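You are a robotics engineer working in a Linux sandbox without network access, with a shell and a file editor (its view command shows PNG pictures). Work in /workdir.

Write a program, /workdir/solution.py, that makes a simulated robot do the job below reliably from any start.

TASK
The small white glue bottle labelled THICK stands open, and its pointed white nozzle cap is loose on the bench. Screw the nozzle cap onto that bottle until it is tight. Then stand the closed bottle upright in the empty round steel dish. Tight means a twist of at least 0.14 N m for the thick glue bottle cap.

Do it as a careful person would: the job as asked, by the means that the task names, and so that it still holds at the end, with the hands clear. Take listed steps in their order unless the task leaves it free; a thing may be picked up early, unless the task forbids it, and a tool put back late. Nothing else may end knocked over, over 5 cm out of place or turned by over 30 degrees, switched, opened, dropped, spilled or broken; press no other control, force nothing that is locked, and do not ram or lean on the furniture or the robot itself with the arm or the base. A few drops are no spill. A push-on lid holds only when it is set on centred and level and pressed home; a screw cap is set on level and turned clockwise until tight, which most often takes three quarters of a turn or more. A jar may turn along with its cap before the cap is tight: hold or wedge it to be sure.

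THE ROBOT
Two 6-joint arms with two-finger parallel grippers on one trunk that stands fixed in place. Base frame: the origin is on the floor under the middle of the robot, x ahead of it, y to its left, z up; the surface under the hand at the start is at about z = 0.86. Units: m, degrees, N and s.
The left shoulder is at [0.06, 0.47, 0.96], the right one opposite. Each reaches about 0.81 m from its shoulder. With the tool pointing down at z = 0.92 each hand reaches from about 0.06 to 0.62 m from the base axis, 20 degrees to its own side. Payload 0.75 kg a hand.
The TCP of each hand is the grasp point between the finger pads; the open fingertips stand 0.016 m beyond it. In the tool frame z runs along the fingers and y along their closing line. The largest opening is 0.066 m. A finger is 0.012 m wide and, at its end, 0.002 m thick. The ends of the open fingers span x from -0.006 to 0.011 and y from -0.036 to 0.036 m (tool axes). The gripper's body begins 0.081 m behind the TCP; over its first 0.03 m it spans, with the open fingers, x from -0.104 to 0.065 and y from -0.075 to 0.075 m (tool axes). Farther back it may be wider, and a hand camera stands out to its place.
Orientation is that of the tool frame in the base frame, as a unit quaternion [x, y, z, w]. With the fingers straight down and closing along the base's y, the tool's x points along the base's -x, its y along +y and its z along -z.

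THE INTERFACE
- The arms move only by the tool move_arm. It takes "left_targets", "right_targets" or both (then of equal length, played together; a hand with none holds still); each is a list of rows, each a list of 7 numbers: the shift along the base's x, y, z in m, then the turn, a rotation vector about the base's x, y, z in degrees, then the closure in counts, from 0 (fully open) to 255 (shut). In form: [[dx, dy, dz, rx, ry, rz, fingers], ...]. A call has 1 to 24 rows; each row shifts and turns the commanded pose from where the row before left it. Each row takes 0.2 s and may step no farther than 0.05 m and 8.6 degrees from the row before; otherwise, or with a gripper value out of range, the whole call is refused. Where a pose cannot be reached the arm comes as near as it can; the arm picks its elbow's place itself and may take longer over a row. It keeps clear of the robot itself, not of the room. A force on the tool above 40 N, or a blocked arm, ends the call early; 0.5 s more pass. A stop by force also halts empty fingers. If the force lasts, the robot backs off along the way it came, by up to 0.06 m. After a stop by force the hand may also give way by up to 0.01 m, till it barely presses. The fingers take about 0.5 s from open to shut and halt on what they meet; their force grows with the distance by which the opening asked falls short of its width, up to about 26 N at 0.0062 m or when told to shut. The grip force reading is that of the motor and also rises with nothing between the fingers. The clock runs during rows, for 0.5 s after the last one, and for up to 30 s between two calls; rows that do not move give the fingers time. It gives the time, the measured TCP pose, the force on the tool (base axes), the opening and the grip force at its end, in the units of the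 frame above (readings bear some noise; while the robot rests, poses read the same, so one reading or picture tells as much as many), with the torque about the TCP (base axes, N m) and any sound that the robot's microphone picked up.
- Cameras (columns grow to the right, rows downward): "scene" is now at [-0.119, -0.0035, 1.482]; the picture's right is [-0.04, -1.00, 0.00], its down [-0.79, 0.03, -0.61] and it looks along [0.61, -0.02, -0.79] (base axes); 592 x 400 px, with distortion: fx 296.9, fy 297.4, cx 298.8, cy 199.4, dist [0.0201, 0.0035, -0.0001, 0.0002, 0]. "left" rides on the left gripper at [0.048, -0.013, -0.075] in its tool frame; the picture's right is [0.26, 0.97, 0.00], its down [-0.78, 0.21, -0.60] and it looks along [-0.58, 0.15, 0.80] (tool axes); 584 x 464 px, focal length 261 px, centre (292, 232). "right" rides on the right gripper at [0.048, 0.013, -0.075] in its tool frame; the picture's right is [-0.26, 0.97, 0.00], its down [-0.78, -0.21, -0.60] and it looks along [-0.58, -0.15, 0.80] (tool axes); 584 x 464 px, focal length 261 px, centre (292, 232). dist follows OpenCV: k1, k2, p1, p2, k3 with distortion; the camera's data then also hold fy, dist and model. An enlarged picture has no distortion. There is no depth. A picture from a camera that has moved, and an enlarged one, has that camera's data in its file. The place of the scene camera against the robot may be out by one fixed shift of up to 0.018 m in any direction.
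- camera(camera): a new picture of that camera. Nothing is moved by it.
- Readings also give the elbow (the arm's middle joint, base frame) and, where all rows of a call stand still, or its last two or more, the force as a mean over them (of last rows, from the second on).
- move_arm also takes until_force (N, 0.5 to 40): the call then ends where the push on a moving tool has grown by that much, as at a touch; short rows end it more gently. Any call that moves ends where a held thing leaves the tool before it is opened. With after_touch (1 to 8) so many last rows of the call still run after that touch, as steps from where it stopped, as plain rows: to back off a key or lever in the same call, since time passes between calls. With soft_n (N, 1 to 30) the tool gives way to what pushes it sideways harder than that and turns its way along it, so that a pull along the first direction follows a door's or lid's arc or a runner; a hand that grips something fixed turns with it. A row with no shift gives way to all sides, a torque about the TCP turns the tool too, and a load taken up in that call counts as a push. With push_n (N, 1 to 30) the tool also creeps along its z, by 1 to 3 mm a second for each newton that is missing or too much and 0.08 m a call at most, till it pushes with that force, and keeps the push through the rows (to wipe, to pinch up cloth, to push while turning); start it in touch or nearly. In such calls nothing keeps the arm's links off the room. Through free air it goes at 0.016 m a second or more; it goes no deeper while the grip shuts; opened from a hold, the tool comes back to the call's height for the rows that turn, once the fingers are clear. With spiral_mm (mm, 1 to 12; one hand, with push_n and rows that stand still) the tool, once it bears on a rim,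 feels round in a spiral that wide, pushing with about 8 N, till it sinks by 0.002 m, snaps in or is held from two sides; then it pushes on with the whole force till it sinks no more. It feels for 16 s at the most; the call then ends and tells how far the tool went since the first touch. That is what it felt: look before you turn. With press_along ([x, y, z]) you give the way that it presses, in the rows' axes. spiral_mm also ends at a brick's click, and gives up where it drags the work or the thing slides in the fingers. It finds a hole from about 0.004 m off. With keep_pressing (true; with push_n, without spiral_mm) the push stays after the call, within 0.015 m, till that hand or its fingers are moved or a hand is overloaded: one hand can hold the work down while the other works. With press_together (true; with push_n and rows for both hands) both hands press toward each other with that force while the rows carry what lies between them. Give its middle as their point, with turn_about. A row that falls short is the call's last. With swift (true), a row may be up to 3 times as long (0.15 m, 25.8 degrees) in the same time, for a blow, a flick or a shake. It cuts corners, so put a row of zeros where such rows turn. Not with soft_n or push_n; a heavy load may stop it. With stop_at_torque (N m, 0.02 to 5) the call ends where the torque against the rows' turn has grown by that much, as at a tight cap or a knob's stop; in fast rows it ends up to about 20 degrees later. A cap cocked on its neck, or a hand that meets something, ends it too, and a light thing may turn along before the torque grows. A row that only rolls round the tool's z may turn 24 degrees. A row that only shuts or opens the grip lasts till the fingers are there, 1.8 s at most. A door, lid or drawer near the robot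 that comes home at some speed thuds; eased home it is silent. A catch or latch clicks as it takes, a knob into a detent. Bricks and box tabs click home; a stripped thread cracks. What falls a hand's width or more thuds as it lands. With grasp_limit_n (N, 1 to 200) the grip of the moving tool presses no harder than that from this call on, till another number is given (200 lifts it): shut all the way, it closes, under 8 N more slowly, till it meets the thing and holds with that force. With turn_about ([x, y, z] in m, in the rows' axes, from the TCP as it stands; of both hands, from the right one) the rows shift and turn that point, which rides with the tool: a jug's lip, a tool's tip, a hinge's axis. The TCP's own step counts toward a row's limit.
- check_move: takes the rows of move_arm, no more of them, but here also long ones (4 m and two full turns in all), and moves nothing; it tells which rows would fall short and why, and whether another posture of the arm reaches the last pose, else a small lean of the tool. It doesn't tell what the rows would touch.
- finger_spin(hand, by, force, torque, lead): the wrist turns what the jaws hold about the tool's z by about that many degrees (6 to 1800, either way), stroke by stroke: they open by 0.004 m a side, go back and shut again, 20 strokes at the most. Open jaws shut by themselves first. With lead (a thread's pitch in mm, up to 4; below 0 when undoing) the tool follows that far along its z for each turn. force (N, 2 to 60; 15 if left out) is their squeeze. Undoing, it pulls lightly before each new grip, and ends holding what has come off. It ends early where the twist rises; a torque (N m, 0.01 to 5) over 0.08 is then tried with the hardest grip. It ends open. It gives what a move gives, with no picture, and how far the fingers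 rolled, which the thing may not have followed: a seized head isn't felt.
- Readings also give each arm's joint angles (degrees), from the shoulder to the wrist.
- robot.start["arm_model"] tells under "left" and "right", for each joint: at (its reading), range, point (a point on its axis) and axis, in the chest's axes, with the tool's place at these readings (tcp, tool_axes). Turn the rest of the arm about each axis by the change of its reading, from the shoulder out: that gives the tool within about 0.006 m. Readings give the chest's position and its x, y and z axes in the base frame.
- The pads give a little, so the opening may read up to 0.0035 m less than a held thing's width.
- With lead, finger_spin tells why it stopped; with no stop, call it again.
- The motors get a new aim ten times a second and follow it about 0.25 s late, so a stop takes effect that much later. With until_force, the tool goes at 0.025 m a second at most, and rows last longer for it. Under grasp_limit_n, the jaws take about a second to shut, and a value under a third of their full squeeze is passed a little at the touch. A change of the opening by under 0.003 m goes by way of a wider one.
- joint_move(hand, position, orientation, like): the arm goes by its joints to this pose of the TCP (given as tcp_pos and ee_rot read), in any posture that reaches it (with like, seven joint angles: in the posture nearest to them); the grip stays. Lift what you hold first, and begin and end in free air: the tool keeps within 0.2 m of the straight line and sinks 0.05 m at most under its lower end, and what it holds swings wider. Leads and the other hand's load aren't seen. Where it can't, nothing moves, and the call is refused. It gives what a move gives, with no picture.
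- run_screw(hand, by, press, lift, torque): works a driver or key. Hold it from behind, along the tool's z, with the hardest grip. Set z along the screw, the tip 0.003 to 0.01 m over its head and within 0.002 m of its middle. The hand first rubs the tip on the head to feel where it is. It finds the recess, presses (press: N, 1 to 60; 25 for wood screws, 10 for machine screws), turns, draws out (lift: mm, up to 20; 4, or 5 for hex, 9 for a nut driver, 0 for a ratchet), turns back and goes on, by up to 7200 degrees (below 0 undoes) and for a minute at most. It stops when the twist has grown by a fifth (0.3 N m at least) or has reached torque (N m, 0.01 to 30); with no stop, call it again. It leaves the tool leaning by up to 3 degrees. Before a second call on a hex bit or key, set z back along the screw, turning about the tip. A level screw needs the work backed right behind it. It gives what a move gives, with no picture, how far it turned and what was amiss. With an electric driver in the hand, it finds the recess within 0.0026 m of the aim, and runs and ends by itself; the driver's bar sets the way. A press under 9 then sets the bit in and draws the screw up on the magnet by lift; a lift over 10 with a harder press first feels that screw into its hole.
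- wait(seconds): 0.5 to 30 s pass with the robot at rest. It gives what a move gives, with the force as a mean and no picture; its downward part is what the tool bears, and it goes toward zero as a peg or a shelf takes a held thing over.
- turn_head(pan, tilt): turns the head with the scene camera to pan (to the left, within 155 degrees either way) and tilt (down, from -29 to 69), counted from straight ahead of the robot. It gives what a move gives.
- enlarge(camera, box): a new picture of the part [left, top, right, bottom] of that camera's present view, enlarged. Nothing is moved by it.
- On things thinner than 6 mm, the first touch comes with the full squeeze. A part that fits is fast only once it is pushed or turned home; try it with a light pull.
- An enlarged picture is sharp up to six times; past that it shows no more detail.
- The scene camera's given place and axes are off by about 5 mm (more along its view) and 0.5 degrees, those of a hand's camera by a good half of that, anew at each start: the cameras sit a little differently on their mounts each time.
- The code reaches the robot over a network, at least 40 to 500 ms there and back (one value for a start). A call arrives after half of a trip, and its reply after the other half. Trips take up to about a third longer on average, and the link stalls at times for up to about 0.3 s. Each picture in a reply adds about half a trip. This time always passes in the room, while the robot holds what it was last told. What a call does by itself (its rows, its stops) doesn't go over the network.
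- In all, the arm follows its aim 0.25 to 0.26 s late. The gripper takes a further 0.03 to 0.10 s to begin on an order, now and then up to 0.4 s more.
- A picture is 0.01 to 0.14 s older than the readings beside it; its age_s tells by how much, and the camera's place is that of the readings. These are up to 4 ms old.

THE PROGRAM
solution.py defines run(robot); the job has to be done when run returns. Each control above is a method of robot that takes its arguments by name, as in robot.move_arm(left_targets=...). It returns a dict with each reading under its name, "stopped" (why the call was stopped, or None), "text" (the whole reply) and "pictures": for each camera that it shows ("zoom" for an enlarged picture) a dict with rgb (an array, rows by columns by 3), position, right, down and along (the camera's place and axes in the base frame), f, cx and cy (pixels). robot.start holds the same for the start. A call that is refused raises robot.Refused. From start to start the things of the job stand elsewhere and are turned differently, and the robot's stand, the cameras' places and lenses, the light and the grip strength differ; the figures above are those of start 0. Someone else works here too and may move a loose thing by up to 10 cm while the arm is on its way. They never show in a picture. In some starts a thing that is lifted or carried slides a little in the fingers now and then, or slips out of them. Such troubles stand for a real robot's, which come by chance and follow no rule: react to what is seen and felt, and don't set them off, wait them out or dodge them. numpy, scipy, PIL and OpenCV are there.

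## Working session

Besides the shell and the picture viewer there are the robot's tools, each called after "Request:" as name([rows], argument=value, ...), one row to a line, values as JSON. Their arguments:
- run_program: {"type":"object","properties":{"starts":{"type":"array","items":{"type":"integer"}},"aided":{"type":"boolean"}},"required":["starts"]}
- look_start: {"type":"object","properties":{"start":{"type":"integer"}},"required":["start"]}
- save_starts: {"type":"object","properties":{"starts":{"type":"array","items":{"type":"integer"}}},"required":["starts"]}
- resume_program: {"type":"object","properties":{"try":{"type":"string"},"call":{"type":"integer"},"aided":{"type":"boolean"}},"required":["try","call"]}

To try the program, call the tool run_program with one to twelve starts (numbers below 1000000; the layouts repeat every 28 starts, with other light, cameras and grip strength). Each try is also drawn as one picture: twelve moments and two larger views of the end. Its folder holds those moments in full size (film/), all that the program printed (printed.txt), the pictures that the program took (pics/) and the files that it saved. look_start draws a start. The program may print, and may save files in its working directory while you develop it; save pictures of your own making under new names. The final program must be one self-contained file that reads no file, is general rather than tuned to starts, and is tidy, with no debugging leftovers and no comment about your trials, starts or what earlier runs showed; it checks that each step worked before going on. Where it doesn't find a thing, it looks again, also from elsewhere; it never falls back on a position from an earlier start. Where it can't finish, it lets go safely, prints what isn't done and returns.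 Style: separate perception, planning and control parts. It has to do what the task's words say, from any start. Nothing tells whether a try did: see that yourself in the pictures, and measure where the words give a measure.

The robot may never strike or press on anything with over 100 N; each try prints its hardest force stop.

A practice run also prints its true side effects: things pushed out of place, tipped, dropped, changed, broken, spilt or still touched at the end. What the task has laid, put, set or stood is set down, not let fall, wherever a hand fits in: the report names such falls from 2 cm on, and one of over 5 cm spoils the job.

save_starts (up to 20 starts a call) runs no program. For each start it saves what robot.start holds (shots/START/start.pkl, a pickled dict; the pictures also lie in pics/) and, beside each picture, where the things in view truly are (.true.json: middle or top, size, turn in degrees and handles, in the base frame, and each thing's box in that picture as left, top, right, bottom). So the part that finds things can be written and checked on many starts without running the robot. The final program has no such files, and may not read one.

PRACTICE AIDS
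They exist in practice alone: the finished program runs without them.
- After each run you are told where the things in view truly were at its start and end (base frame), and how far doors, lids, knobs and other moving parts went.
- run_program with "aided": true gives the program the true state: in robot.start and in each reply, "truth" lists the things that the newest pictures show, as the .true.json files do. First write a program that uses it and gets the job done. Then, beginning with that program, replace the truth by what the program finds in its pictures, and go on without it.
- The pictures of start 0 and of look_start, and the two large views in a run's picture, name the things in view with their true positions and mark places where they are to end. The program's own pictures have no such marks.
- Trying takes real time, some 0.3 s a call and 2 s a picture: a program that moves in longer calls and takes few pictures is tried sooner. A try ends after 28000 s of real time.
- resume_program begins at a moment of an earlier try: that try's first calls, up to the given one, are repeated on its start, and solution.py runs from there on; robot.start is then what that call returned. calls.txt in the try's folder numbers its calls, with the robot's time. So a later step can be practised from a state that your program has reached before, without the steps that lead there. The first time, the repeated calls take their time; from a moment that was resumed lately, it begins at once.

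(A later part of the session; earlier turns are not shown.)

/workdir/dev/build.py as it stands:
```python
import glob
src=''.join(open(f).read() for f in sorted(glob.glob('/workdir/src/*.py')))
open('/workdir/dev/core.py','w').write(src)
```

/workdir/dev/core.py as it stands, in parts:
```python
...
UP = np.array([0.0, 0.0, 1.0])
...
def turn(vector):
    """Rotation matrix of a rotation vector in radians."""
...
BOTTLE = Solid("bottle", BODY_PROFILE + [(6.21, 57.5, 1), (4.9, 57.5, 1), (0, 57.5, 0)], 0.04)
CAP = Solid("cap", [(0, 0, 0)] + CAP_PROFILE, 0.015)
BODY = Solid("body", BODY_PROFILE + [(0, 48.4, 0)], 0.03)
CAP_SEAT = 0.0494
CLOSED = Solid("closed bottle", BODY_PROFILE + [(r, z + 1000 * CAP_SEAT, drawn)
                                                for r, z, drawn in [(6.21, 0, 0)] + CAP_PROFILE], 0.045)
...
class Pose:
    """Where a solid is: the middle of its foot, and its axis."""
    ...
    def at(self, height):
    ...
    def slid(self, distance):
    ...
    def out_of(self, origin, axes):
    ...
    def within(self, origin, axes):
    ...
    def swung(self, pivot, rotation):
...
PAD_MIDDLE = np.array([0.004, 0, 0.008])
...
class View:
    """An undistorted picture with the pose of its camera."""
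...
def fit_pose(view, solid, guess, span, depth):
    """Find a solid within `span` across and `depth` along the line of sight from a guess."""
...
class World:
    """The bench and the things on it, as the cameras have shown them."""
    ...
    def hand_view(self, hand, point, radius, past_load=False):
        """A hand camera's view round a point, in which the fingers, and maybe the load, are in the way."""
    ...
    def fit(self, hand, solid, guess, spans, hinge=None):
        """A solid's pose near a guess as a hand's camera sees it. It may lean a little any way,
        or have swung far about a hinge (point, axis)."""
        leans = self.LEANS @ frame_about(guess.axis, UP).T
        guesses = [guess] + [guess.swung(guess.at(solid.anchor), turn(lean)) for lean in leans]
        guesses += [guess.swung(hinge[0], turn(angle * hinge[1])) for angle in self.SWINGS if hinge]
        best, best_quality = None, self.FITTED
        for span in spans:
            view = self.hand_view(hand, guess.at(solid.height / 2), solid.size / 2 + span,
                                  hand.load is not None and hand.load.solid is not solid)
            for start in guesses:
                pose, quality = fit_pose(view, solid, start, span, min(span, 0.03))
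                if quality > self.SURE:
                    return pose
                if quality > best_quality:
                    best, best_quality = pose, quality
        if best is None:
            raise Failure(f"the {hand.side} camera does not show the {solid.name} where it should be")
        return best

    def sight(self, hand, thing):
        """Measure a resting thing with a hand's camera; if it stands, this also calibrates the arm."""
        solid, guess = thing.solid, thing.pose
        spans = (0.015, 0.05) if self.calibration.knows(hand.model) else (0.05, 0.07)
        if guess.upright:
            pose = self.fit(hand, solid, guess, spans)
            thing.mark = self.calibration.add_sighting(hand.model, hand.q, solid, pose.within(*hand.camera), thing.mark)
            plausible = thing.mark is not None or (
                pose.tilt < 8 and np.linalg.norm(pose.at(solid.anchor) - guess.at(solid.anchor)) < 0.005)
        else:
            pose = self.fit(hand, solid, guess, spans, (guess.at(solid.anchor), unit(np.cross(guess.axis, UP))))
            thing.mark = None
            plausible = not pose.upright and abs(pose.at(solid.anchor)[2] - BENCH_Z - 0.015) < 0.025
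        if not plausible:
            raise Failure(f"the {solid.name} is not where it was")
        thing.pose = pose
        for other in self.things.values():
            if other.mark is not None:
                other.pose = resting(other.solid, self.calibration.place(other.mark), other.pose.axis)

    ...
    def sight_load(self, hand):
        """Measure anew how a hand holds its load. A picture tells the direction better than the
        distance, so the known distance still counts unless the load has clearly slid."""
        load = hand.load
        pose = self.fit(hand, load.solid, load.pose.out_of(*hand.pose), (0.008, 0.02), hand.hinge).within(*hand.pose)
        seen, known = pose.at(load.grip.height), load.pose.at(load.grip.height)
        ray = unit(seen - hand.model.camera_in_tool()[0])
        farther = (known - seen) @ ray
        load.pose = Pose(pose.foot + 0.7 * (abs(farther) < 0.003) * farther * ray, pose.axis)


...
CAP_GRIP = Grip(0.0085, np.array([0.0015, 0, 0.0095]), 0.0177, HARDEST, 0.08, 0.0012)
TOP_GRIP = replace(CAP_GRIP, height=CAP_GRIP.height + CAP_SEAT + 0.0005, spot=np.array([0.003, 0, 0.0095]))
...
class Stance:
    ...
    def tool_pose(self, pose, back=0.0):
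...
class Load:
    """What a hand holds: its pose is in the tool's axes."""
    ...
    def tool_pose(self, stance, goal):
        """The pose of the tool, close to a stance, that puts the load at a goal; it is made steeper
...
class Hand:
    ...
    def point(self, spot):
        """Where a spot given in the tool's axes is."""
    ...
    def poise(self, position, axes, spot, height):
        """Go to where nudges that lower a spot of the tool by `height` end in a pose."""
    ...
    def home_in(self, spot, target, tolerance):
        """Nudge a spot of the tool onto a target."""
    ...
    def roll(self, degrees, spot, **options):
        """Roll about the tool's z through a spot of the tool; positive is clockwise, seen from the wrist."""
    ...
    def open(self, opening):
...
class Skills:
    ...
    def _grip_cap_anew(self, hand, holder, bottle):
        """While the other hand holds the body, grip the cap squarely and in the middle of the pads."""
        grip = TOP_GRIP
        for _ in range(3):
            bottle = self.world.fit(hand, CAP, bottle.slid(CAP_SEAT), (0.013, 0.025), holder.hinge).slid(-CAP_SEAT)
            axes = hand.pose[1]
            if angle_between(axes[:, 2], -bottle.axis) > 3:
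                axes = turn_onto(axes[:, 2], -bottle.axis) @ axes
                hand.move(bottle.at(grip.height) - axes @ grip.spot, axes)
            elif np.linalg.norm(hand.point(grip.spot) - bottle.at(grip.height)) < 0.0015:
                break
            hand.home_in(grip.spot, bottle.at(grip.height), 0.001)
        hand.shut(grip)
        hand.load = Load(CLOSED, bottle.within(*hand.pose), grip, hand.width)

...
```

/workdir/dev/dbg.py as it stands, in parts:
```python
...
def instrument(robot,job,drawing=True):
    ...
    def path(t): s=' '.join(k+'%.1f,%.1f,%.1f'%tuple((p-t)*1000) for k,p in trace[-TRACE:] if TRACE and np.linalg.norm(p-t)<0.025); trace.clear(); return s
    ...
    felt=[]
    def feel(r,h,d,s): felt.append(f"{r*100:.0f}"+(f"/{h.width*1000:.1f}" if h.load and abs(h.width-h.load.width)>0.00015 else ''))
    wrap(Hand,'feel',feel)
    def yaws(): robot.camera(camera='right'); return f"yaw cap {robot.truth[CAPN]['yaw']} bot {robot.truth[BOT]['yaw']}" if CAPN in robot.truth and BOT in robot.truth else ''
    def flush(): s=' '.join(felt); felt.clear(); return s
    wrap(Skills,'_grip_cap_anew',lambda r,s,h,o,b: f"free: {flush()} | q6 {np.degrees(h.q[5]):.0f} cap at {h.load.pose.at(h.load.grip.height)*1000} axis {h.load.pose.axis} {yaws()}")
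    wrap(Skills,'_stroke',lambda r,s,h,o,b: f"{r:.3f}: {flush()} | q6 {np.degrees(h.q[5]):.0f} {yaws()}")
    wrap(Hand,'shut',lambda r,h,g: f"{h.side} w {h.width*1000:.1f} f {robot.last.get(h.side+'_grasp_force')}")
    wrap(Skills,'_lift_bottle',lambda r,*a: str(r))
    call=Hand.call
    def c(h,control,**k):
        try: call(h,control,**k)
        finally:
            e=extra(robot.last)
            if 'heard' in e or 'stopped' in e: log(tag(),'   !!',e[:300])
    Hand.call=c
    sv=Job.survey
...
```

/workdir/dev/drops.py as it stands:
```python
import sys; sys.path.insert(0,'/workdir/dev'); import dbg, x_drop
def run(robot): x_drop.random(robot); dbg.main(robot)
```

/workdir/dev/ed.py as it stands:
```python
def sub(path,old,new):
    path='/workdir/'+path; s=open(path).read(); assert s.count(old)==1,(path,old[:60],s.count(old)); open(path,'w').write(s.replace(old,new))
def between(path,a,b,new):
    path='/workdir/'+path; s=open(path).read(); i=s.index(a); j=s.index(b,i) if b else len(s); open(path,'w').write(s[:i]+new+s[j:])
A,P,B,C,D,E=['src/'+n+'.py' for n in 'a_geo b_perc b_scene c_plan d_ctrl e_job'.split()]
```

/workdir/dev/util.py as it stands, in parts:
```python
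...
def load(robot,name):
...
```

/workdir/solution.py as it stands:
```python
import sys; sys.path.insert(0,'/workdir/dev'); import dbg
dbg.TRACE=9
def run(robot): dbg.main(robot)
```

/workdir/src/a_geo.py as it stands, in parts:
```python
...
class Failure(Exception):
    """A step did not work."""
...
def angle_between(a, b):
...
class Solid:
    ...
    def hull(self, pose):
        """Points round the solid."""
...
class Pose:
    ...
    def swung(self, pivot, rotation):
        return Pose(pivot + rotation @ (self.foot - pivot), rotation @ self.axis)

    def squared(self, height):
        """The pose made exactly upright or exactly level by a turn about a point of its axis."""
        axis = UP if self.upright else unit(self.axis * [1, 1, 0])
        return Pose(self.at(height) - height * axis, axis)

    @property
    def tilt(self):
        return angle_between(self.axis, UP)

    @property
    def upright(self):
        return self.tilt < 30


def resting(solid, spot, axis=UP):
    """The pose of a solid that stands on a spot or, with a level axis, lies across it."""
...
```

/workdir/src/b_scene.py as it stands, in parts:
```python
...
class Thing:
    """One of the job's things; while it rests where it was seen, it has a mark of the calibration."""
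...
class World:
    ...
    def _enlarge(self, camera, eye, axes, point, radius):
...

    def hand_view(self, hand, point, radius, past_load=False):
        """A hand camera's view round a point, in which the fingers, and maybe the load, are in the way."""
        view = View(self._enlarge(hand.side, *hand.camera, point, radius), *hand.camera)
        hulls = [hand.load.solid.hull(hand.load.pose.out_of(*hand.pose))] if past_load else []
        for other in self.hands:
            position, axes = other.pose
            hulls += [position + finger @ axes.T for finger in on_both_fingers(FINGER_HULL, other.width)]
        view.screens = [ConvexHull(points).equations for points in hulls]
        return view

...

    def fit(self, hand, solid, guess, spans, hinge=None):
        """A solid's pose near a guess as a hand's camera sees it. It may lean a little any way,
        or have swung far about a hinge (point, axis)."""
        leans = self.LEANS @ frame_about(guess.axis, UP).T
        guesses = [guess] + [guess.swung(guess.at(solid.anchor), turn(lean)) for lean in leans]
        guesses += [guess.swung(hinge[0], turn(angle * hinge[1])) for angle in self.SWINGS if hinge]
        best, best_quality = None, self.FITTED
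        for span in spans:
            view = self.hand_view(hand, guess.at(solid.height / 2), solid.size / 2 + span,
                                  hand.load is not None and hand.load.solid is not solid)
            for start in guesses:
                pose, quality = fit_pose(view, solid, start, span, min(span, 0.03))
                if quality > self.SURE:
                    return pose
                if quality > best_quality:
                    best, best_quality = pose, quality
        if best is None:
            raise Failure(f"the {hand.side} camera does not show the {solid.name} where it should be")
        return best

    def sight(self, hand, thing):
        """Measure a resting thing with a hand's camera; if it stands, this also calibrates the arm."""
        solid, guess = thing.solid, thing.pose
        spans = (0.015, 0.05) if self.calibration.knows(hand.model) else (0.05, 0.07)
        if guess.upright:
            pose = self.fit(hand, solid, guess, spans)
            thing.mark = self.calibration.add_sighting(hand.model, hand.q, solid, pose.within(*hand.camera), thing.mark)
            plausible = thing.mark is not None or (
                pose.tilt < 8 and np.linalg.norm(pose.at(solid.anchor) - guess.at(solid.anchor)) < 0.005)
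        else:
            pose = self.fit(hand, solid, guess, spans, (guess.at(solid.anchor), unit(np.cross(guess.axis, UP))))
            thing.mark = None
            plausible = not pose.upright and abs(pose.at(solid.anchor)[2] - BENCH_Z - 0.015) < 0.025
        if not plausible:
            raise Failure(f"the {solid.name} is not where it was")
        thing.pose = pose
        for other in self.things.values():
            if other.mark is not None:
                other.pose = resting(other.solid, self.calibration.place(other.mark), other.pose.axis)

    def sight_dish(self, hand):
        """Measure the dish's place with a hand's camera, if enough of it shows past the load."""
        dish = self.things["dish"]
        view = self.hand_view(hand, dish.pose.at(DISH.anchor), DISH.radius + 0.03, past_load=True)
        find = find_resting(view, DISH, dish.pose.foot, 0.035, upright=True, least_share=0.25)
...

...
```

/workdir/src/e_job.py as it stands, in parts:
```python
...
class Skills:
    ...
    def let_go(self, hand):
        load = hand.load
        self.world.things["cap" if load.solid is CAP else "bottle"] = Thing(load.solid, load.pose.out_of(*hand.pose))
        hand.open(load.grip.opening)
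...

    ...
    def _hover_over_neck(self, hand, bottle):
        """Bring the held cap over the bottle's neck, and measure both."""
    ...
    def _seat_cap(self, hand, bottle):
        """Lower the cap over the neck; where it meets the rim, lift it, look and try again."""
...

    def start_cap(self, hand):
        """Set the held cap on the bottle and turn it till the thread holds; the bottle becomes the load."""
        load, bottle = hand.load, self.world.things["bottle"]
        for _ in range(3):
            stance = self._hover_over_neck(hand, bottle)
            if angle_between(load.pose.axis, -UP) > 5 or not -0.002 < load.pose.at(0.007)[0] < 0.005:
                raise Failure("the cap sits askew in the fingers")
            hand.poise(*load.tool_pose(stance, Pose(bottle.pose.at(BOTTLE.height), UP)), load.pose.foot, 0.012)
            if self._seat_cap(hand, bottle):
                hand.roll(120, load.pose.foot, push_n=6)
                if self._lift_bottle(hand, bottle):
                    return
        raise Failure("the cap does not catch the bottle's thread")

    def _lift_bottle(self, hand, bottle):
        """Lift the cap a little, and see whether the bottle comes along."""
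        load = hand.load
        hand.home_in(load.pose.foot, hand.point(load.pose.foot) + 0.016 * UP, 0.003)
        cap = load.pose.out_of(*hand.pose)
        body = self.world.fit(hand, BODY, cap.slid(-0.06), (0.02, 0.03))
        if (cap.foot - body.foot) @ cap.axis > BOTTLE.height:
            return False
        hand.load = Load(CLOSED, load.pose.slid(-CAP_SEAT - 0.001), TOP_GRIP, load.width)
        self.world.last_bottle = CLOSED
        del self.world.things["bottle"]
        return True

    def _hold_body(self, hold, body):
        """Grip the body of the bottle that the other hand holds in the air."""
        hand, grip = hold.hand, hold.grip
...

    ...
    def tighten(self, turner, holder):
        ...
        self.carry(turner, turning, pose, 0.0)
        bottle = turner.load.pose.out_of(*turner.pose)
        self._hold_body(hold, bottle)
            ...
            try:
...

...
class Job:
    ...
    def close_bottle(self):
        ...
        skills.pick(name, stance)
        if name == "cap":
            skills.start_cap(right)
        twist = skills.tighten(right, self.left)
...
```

```bash
cd /workdir; d=runs/043_start122; grep -vE "fit closed bottle span 0.0(08|2) q 0.[0-4]" $d/log.txt | awk '/\[17[0-9] /,/\[2[0-9][0-9] .*survey/' | cut -c1-200 | head -24; f=$(ls $d/v*_185_clo.jpg | sort -V | head -1); g=$(ls $d/v*_186_clo.jpg | sort -V| head -1); h=$(ls $d/v*_191_clo.jpg | sort -V | sed -n 4p);  python3 dev/mont.py /tmp/m.png 3 0.75 $f $g $h
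```

```text
[174 t214.2] home_in [-0.7   0.06  0.5 ]
[175 t]   fit cap span 0.013 q 0.83 share 1.00 shift [ 0.67  0.58 -0.81] dtilt 0.3 err [ 0.59  0.03 -0.47] truetilt 39
[176 t217.1] shut right w 17.0 f 21.4
[177 t] _grip_cap_anew free:  | q6 78 cap at [4.16 0.6  9.99] axis [-0.   -0.02 -1.  ] yaw cap 24.0 bot -100.0
[180 t226.5] travel left to [ 327.06  470.   1050.  ] miss [-0.36 -0.8   4.  ] q [  1. -17. 109.  -0.  88.   0.]
[184 t238.3] travel right to [383.3  -61.76 958.41] miss [-0.69  0.17 -4.97] q [  52.   35.   58.   -1.   86. -160.]
[186 t]   fit closed bottle span 0.02 q 0.51 share 0.98 shift [8.77 8.47 1.08] dtilt 9.2 err [3.31 4.56 5.29] truetilt 11
[186 t]   fit closed bottle span 0.02 q 0.51 share 0.91 shift [ 1.57  4.19 -6.09] dtilt 3.5 err [-1.87  2.3  -1.95] truetilt 11
FAILURE the right camera does not show the closed bottle where it should be @ fit:820 < sight_load:855 < carry:1352 < put:1365 < put_aside:1626 < close_bottle:1617 < advance:1672 < run:1683
[186 t] sight_load FAIL the right camera does not show the closed bottle where it should be
[189 t247.8] travel right to [383.3  -61.76 958.41] miss [ 0.29 -0.26  1.47] q [  52.   35.   58.   -1.   87. -159.]
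FAILURE the right camera does not show the closed bottle where it should be @ fit:820 < sight_load:855 < carry:1352 < put:1365 < put_aside:1626 < clear:1644 < recover:1658 < run:1688
[191 t] sight_load FAIL the right camera does not show the closed bottle where it should be
[207 t270.4] lower [ 0.86  0.47 56.24] <> tilt 3.6 F [11.8, 16.8, 14.3]
[212 t286.2] travel right to [ 327.06 -470.   1050.  ] miss [-1.05  1.23  0.63] q [  2. -17. 109.  -3.  88.   0.]
[212 t286.2] --- survey
```

View /tmp/m.png

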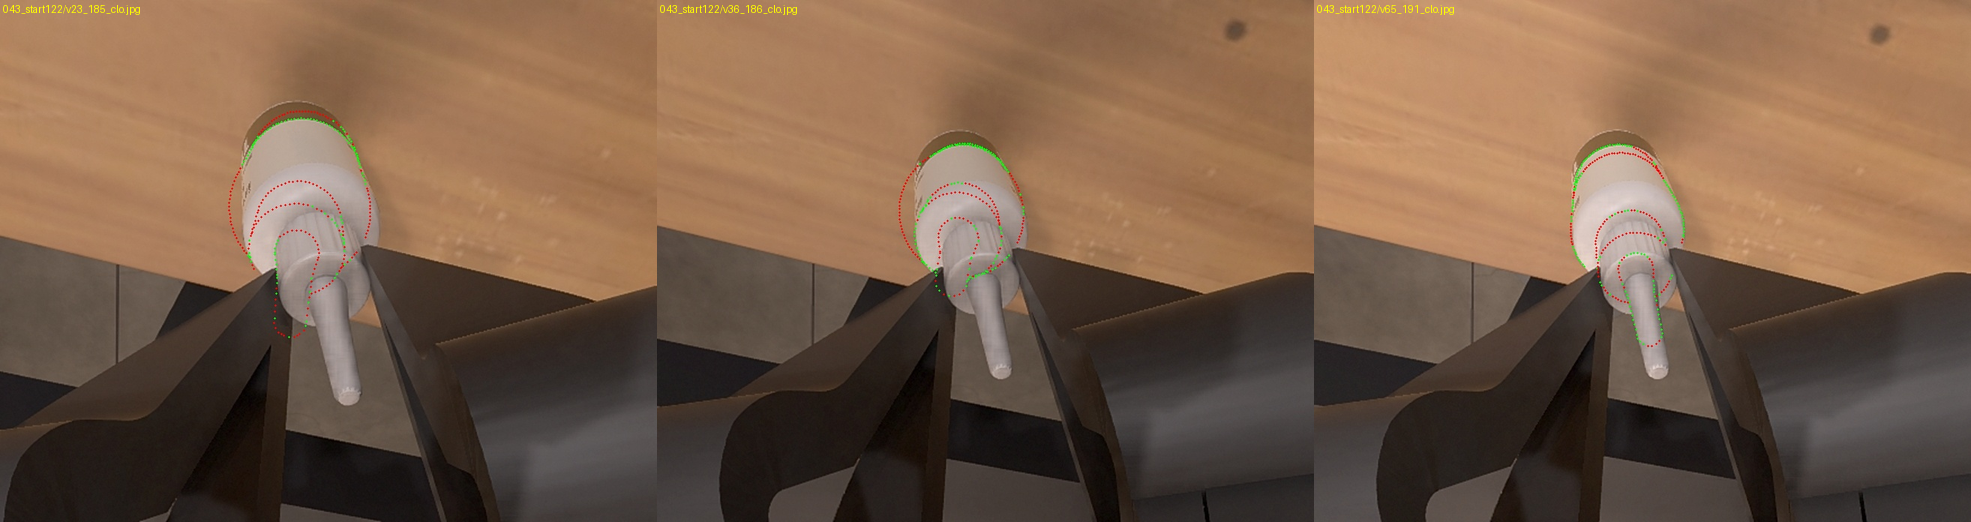

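```bash
cd /workdir; cat > /tmp/e3.py <<'EOF'
import sys; sys.path.insert(0,'/workdir/dev')
from ed import *
sub(B,'''        best, best_quality = None, self.FITTED
        for span in spans:
            view = self.hand_view(hand, guess.at(solid.height / 2), solid.size / 2 + span,
                                  hand.load is not None and hand.load.solid is not solid)
''','''        past_load = hand.load is not None and solid not in (CAP, hand.load.solid)
        best, best_quality = None, self.FITTED
        for span in spans:
            view = self.hand_view(hand, guess.at(solid.height / 2), solid.size / 2 + span, past_load)
''')
sub(B,'''    def sight(self, hand, thing):''','''    def fit_by_cap(self, hand, guess, hinge):
        """The closed bottle's pose from that of its cap: seen from behind the cap, the body's lines mislead."""
        return self.fit(hand, CAP, guess.slid(CAP_SEAT), (0.013, 0.025), hinge).slid(-CAP_SEAT)

    def sight(self, hand, thing):''')
sub(B,'''        pose = self.fit(hand, load.solid, load.pose.out_of(*hand.pose), (0.008, 0.02), hand.hinge).within(*hand.pose)
''','''        guess = load.pose.out_of(*hand.pose)
        if load.grip.height > CAP_SEAT:
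            pose = self.fit_by_cap(hand, guess, hand.hinge).within(*hand.pose)
        else:
            pose = self.fit(hand, load.solid, guess, (0.008, 0.02), hand.hinge).within(*hand.pose)
''')
sub(E,"self.world.fit(hand, CAP, bottle.slid(CAP_SEAT), (0.013, 0.025), holder.hinge).slid(-CAP_SEAT)","self.world.fit_by_cap(hand, bottle, holder.hinge)")
EOF
python3 /tmp/e3.py; python3 dev/build.py; cat > dev/t22.py <<'EOF'
import sys,glob,json,re; sys.path.insert(0,'/workdir/dev')
from core import *
from PIL import Image
np.set_printoptions(precision=2,suppress=True)
seat=np.array([0.048,0.013,-0.075]); A=Rotation.from_matrix(np.array([[-0.26,0.97,0],[-0.78,-0.21,-0.6],[-0.58,-0.15,0.8]]).T).as_matrix()
for z in sorted(glob.glob('/workdir/runs/043_start122/pics/*_zoom.json')):
    j=json.load(open(z)); p=np.array(j['position'])
    if not (190<int(z[-13:-10])<235 and abs(p[2]-1.033)<0.015 and abs(p[1]+0.06)<0.07): continue
    im=Image.open(z[:-4]+'png').convert('RGB'); k=1.55
    j['rgb']=np.array(im.resize((int(584*k),int(464*k)),Image.BICUBIC)); j['f']*=k; j['cx']*=k; j['cy']*=k
    v=View(j,seat,A); g=Pose(np.array([0.004,0.0006,0.019]),-UP)
    gs=[g]+[g.swung(g.at(0.015),turn(l)) for l in World.LEANS]+[g.swung(PAD_MIDDLE,turn([0,a,0])) for a in World.SWINGS[:4]]
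    r=[fit_pose(v,CAP,s,0.013,0.013) for s in gs]; b=max(r,key=lambda r:r[1])
    print(z[-13:-10],np.array([x[1] for x in r]),b[0].foot*1000,b[0].axis)
EOF
python3 dev/t22.py
```

```text
215 [0.36 0.82 0.31 0.82 0.32 0.66 0.33 0.65 0.29] [ 6.24 -1.84 26.57] [-0.17  0.1  -0.98]
216 [0.43 0.84 0.32 0.81 0.35 0.82 0.46 0.73 0.3 ] [ 6.34 -1.75 26.19] [-0.16  0.1  -0.98]
221 [0.45 0.81 0.3  0.66 0.37 0.66 0.35 0.66 0.28] [ 6.27 -1.76 26.5 ] [-0.17  0.09 -0.98]
222 [0.79 0.83 0.3  0.83 0.34 0.84 0.37 0.76 0.31] [ 6.52 -1.6  25.82] [-0.16  0.09 -0.98]
```

```bash
cd /workdir; grep -h "_lift_bottle" runs/0[34]*/log.txt | awk '{print $NF}' | sort | uniq -c; grep -h -B1 "_lift_bottle" runs/0[34]*/log.txt | grep "fit body" | grep -oE "q [0-9.]+ share [0-9.]+ shift \[[^]]*\]" | tr -d '[]' | awk '{print $2, $8}' | sort -n | awk '{printf "%s/%s ", $1,$2}'
```

```text
     54 True
0.85/7.59 0.86/7.61 0.86/7.85 0.86/8.21 0.86/8.7 0.88/7.86 0.89/6.76 0.89/8.91 0.89/9.25 0.90/8.12 0.90/8.24 0.90/8.27 0.90/8.74 0.90/8.75 0.90/9.14 0.90/9.32 0.91/7.45 0.91/8.01 0.91/8.05 0.91/8.34 0.91/8.59 0.91/8.86 0.92/7.71 0.92/7.93 0.92/8.14 0.92/8.19 0.92/8.48 0.92/8.89 0.92/9.13 0.92/9.2 0.92/9.22 0.93/8.11 0.93/8.25 0.93/8.3 0.93/8.31 0.93/8.38 0.93/8.46 0.93/9.11 0.93/9.24 0.94/8.34 0.94/8.5 0.94/8.63 0.94/9.35 0.95/8.05 0.95/8.69 0.95/9.36 0.96/7.99 0.96/8.7 0.96/9.02 0.97/7.24 0.97/8.1 0.97/8.37 0.97/8.62 0.98/8.56 
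```

```bash
cd /workdir; cat > /tmp/e4.py <<'EOF'
import sys; sys.path.insert(0,'/workdir/dev')
from ed import *
between(B,"    def hand_view(","        for other in self.hands:",'''    def hand_view(self, hand, point, radius, in_front=None):
        """A hand camera's view round a point, with the fingers and maybe a hull of points in the way."""
        view = View(self._enlarge(hand.side, *hand.camera, point, radius), *hand.camera)
        hulls = [] if in_front is None else [in_front]
''')
sub(B,"def fit(self, hand, solid, guess, spans, hinge=None):","def fit(self, hand, solid, guess, spans, hinge=None, in_front=None):")
sub(B,"        past_load = hand.load is not None and solid not in (CAP, hand.load.solid)\n","")
sub(B,"solid.size / 2 + span, past_load)","solid.size / 2 + span, in_front)")
sub(B,"            pose = self.fit(hand, solid, guess, spans)\n","            pose = self.fit(hand, solid, guess, spans, in_front=hand.load_hull)\n")
sub(B,"DISH.radius + 0.03, past_load=True)","DISH.radius + 0.03, hand.load_hull)")
sub(B,"        guess = load.pose.out_of(*hand.pose)\n        if load.grip.height > CAP_SEAT:\n            pose = self.fit_by_cap(hand, guess,","        if load.grip.height > CAP_SEAT:\n            pose = self.fit_by_cap(hand, hand.load_pose,")
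sub(B,"load.solid, guess, (0.008, 0.02)","load.solid, hand.load_pose, (0.008, 0.02)")
sub(D,'''    @property
    def hinge(self):''','''    @property
    def load_pose(self):
        return self.load.pose.out_of(*self.pose)

    @property
    def load_hull(self):
        return self.load and self.load.solid.hull(self.load_pose)

    @property
    def hinge(self):''')
sub(E,"Thing(load.solid, load.pose.out_of(*hand.pose))","Thing(load.solid, hand.load_pose)")
sub(E,"bottle = turner.load.pose.out_of(*turner.pose)","bottle = turner.load_pose")
between(E,"    def start_cap(","    def _hold_body(",'''    def start_cap(self, hand):
        """Set the held cap on the bottle and turn it till the thread holds; the bottle becomes the load."""
        for _ in range(3):
            cap, bottle = hand.load, self.world.things["bottle"]
            stance = self._hover_over_neck(hand, bottle)
            if angle_between(cap.pose.axis, -UP) > 5 or not -0.002 < cap.pose.at(0.007)[0] < 0.005:
                raise Failure("the cap sits askew in the fingers")
            hand.poise(*cap.tool_pose(stance, Pose(bottle.pose.at(BOTTLE.height), UP)), cap.pose.foot, 0.012)
            if self._seat_cap(hand, bottle):
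                hand.load = Load(CLOSED, cap.pose.slid(-CAP_SEAT - 0.001), TOP_GRIP, cap.width)
                del self.world.things["bottle"]
                hand.roll(120, cap.pose.foot, push_n=6)
                if self.lift_by_cap(hand):
                    return
        raise Failure("the cap does not catch the bottle's thread")

    def lift_by_cap(self, hand):
        """Lift the capped bottle a little, and see whether its body comes along; if not, the cap is the load."""
        cap = hand.load.pose.slid(CAP_SEAT)
        hand.home_in(cap.foot, hand.point(cap.foot) + 0.016 * UP, 0.003)
        lifted = hand.load_pose
        body = self.world.fit(hand, BODY, lifted.slid(-0.009), (0.02, 0.03), in_front=CAP.hull(lifted.slid(CAP_SEAT)))
        if (lifted.foot - body.foot) @ lifted.axis > 0.008:
            hand.load = Load(CAP, cap, CAP_GRIP, hand.load.width)
            self.world.things["bottle"] = Thing(BOTTLE, body)
        self.world.last_bottle = CLOSED if hand.load.solid is CLOSED else BOTTLE
        return hand.load.solid is CLOSED

''')
sub(E,'''        if name == "cap":
            skills.start_cap(right)''','''        if name == "cap" or not skills.lift_by_cap(right):
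            skills.start_cap(right)''')
sub('dev/dbg.py',"'_lift_bottle'","'lift_by_cap'")
EOF
python3 /tmp/e4.py; python3 dev/build.py; python3 -c "import sys; sys.path.insert(0,'dev'); import core"; awk 'length>120{print FILENAME": "FNR}' src/*.py; cat dev/x_drop.py; grep -n "past_load\|_lift_bottle" src/*.py dev/x_drop.py
```

```text
"""practice: let go of a load in mid-air to exercise the recovery"""
import sys,os,re; sys.path.insert(0,'/workdir/dev'); import dbg
from util import *
dbg.TRACE=4
MODES=dict(cap=(CAP,1),open=(BOTTLE,1),closed_r=(CLOSED,1),closed_l=(CLOSED,2),closed_dish=(CLOSED,3))
def setup(mode,share,tilt=0):
    solid,nth=MODES[mode]; count=[0]
    carry=Skills.carry
    def c(s,hand,stance,goal,height):
        if hand.load.solid is solid:
            count[0]+=1
            if count[0]==nth:
                way=s.planner.route(hand,*hand.load.tool_pose(stance,Pose(goal.foot+height*UP,goal.axis)))
                path=[q for a,b in zip([hand.posture]+way,way) for q in joint_line(a,b)]
                hand.follow(path[:max(2,int(share*len(path)))])
                if tilt:
                    p,A=hand.pose; hand.move(p+0.005*UP,turn(np.radians(tilt)*A[:,1])@A)
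                dbg.log('DROP',mode,'foot',hand.load.pose.out_of(*hand.pose).foot*1000)
                hand.closure=0; hand.play([],rest=3); hand.closure=255; hand.play([],rest=6)
        carry(s,hand,stance,goal,height)
    Skills.carry=c
def pick(robot,table):
    c=[t for t in robot.start['truth'] if t['name']==BOT][0]['centre']
    key=min(table,key=lambda k:np.hypot(k[0]-c[0],k[1]-c[1])); dbg.log('MODE',table[key]); setup(*table[key])
def random(robot):
    rng=np.random.default_rng(int(robot.start['pictures']['scene']['rgb'].sum()))
    mode=rng.choice(['cap','cap','closed_r','closed_r','closed_l','closed_dish']); a=(rng.uniform(.3,1),rng.choice([0,20,-20,25,-25]))
    dbg.log('MODE',mode,a); setup(mode,*a)
    if rng.random()<0.7: setup('open',rng.uniform(.3,1),rng.choice([0,25,-25]))
```

```bash
cd /workdir; cp dev/drops.py solution.py; mkdir -p bak/src_08 && cp src/*.py bak/src_08/
```

```text
(no output)
```

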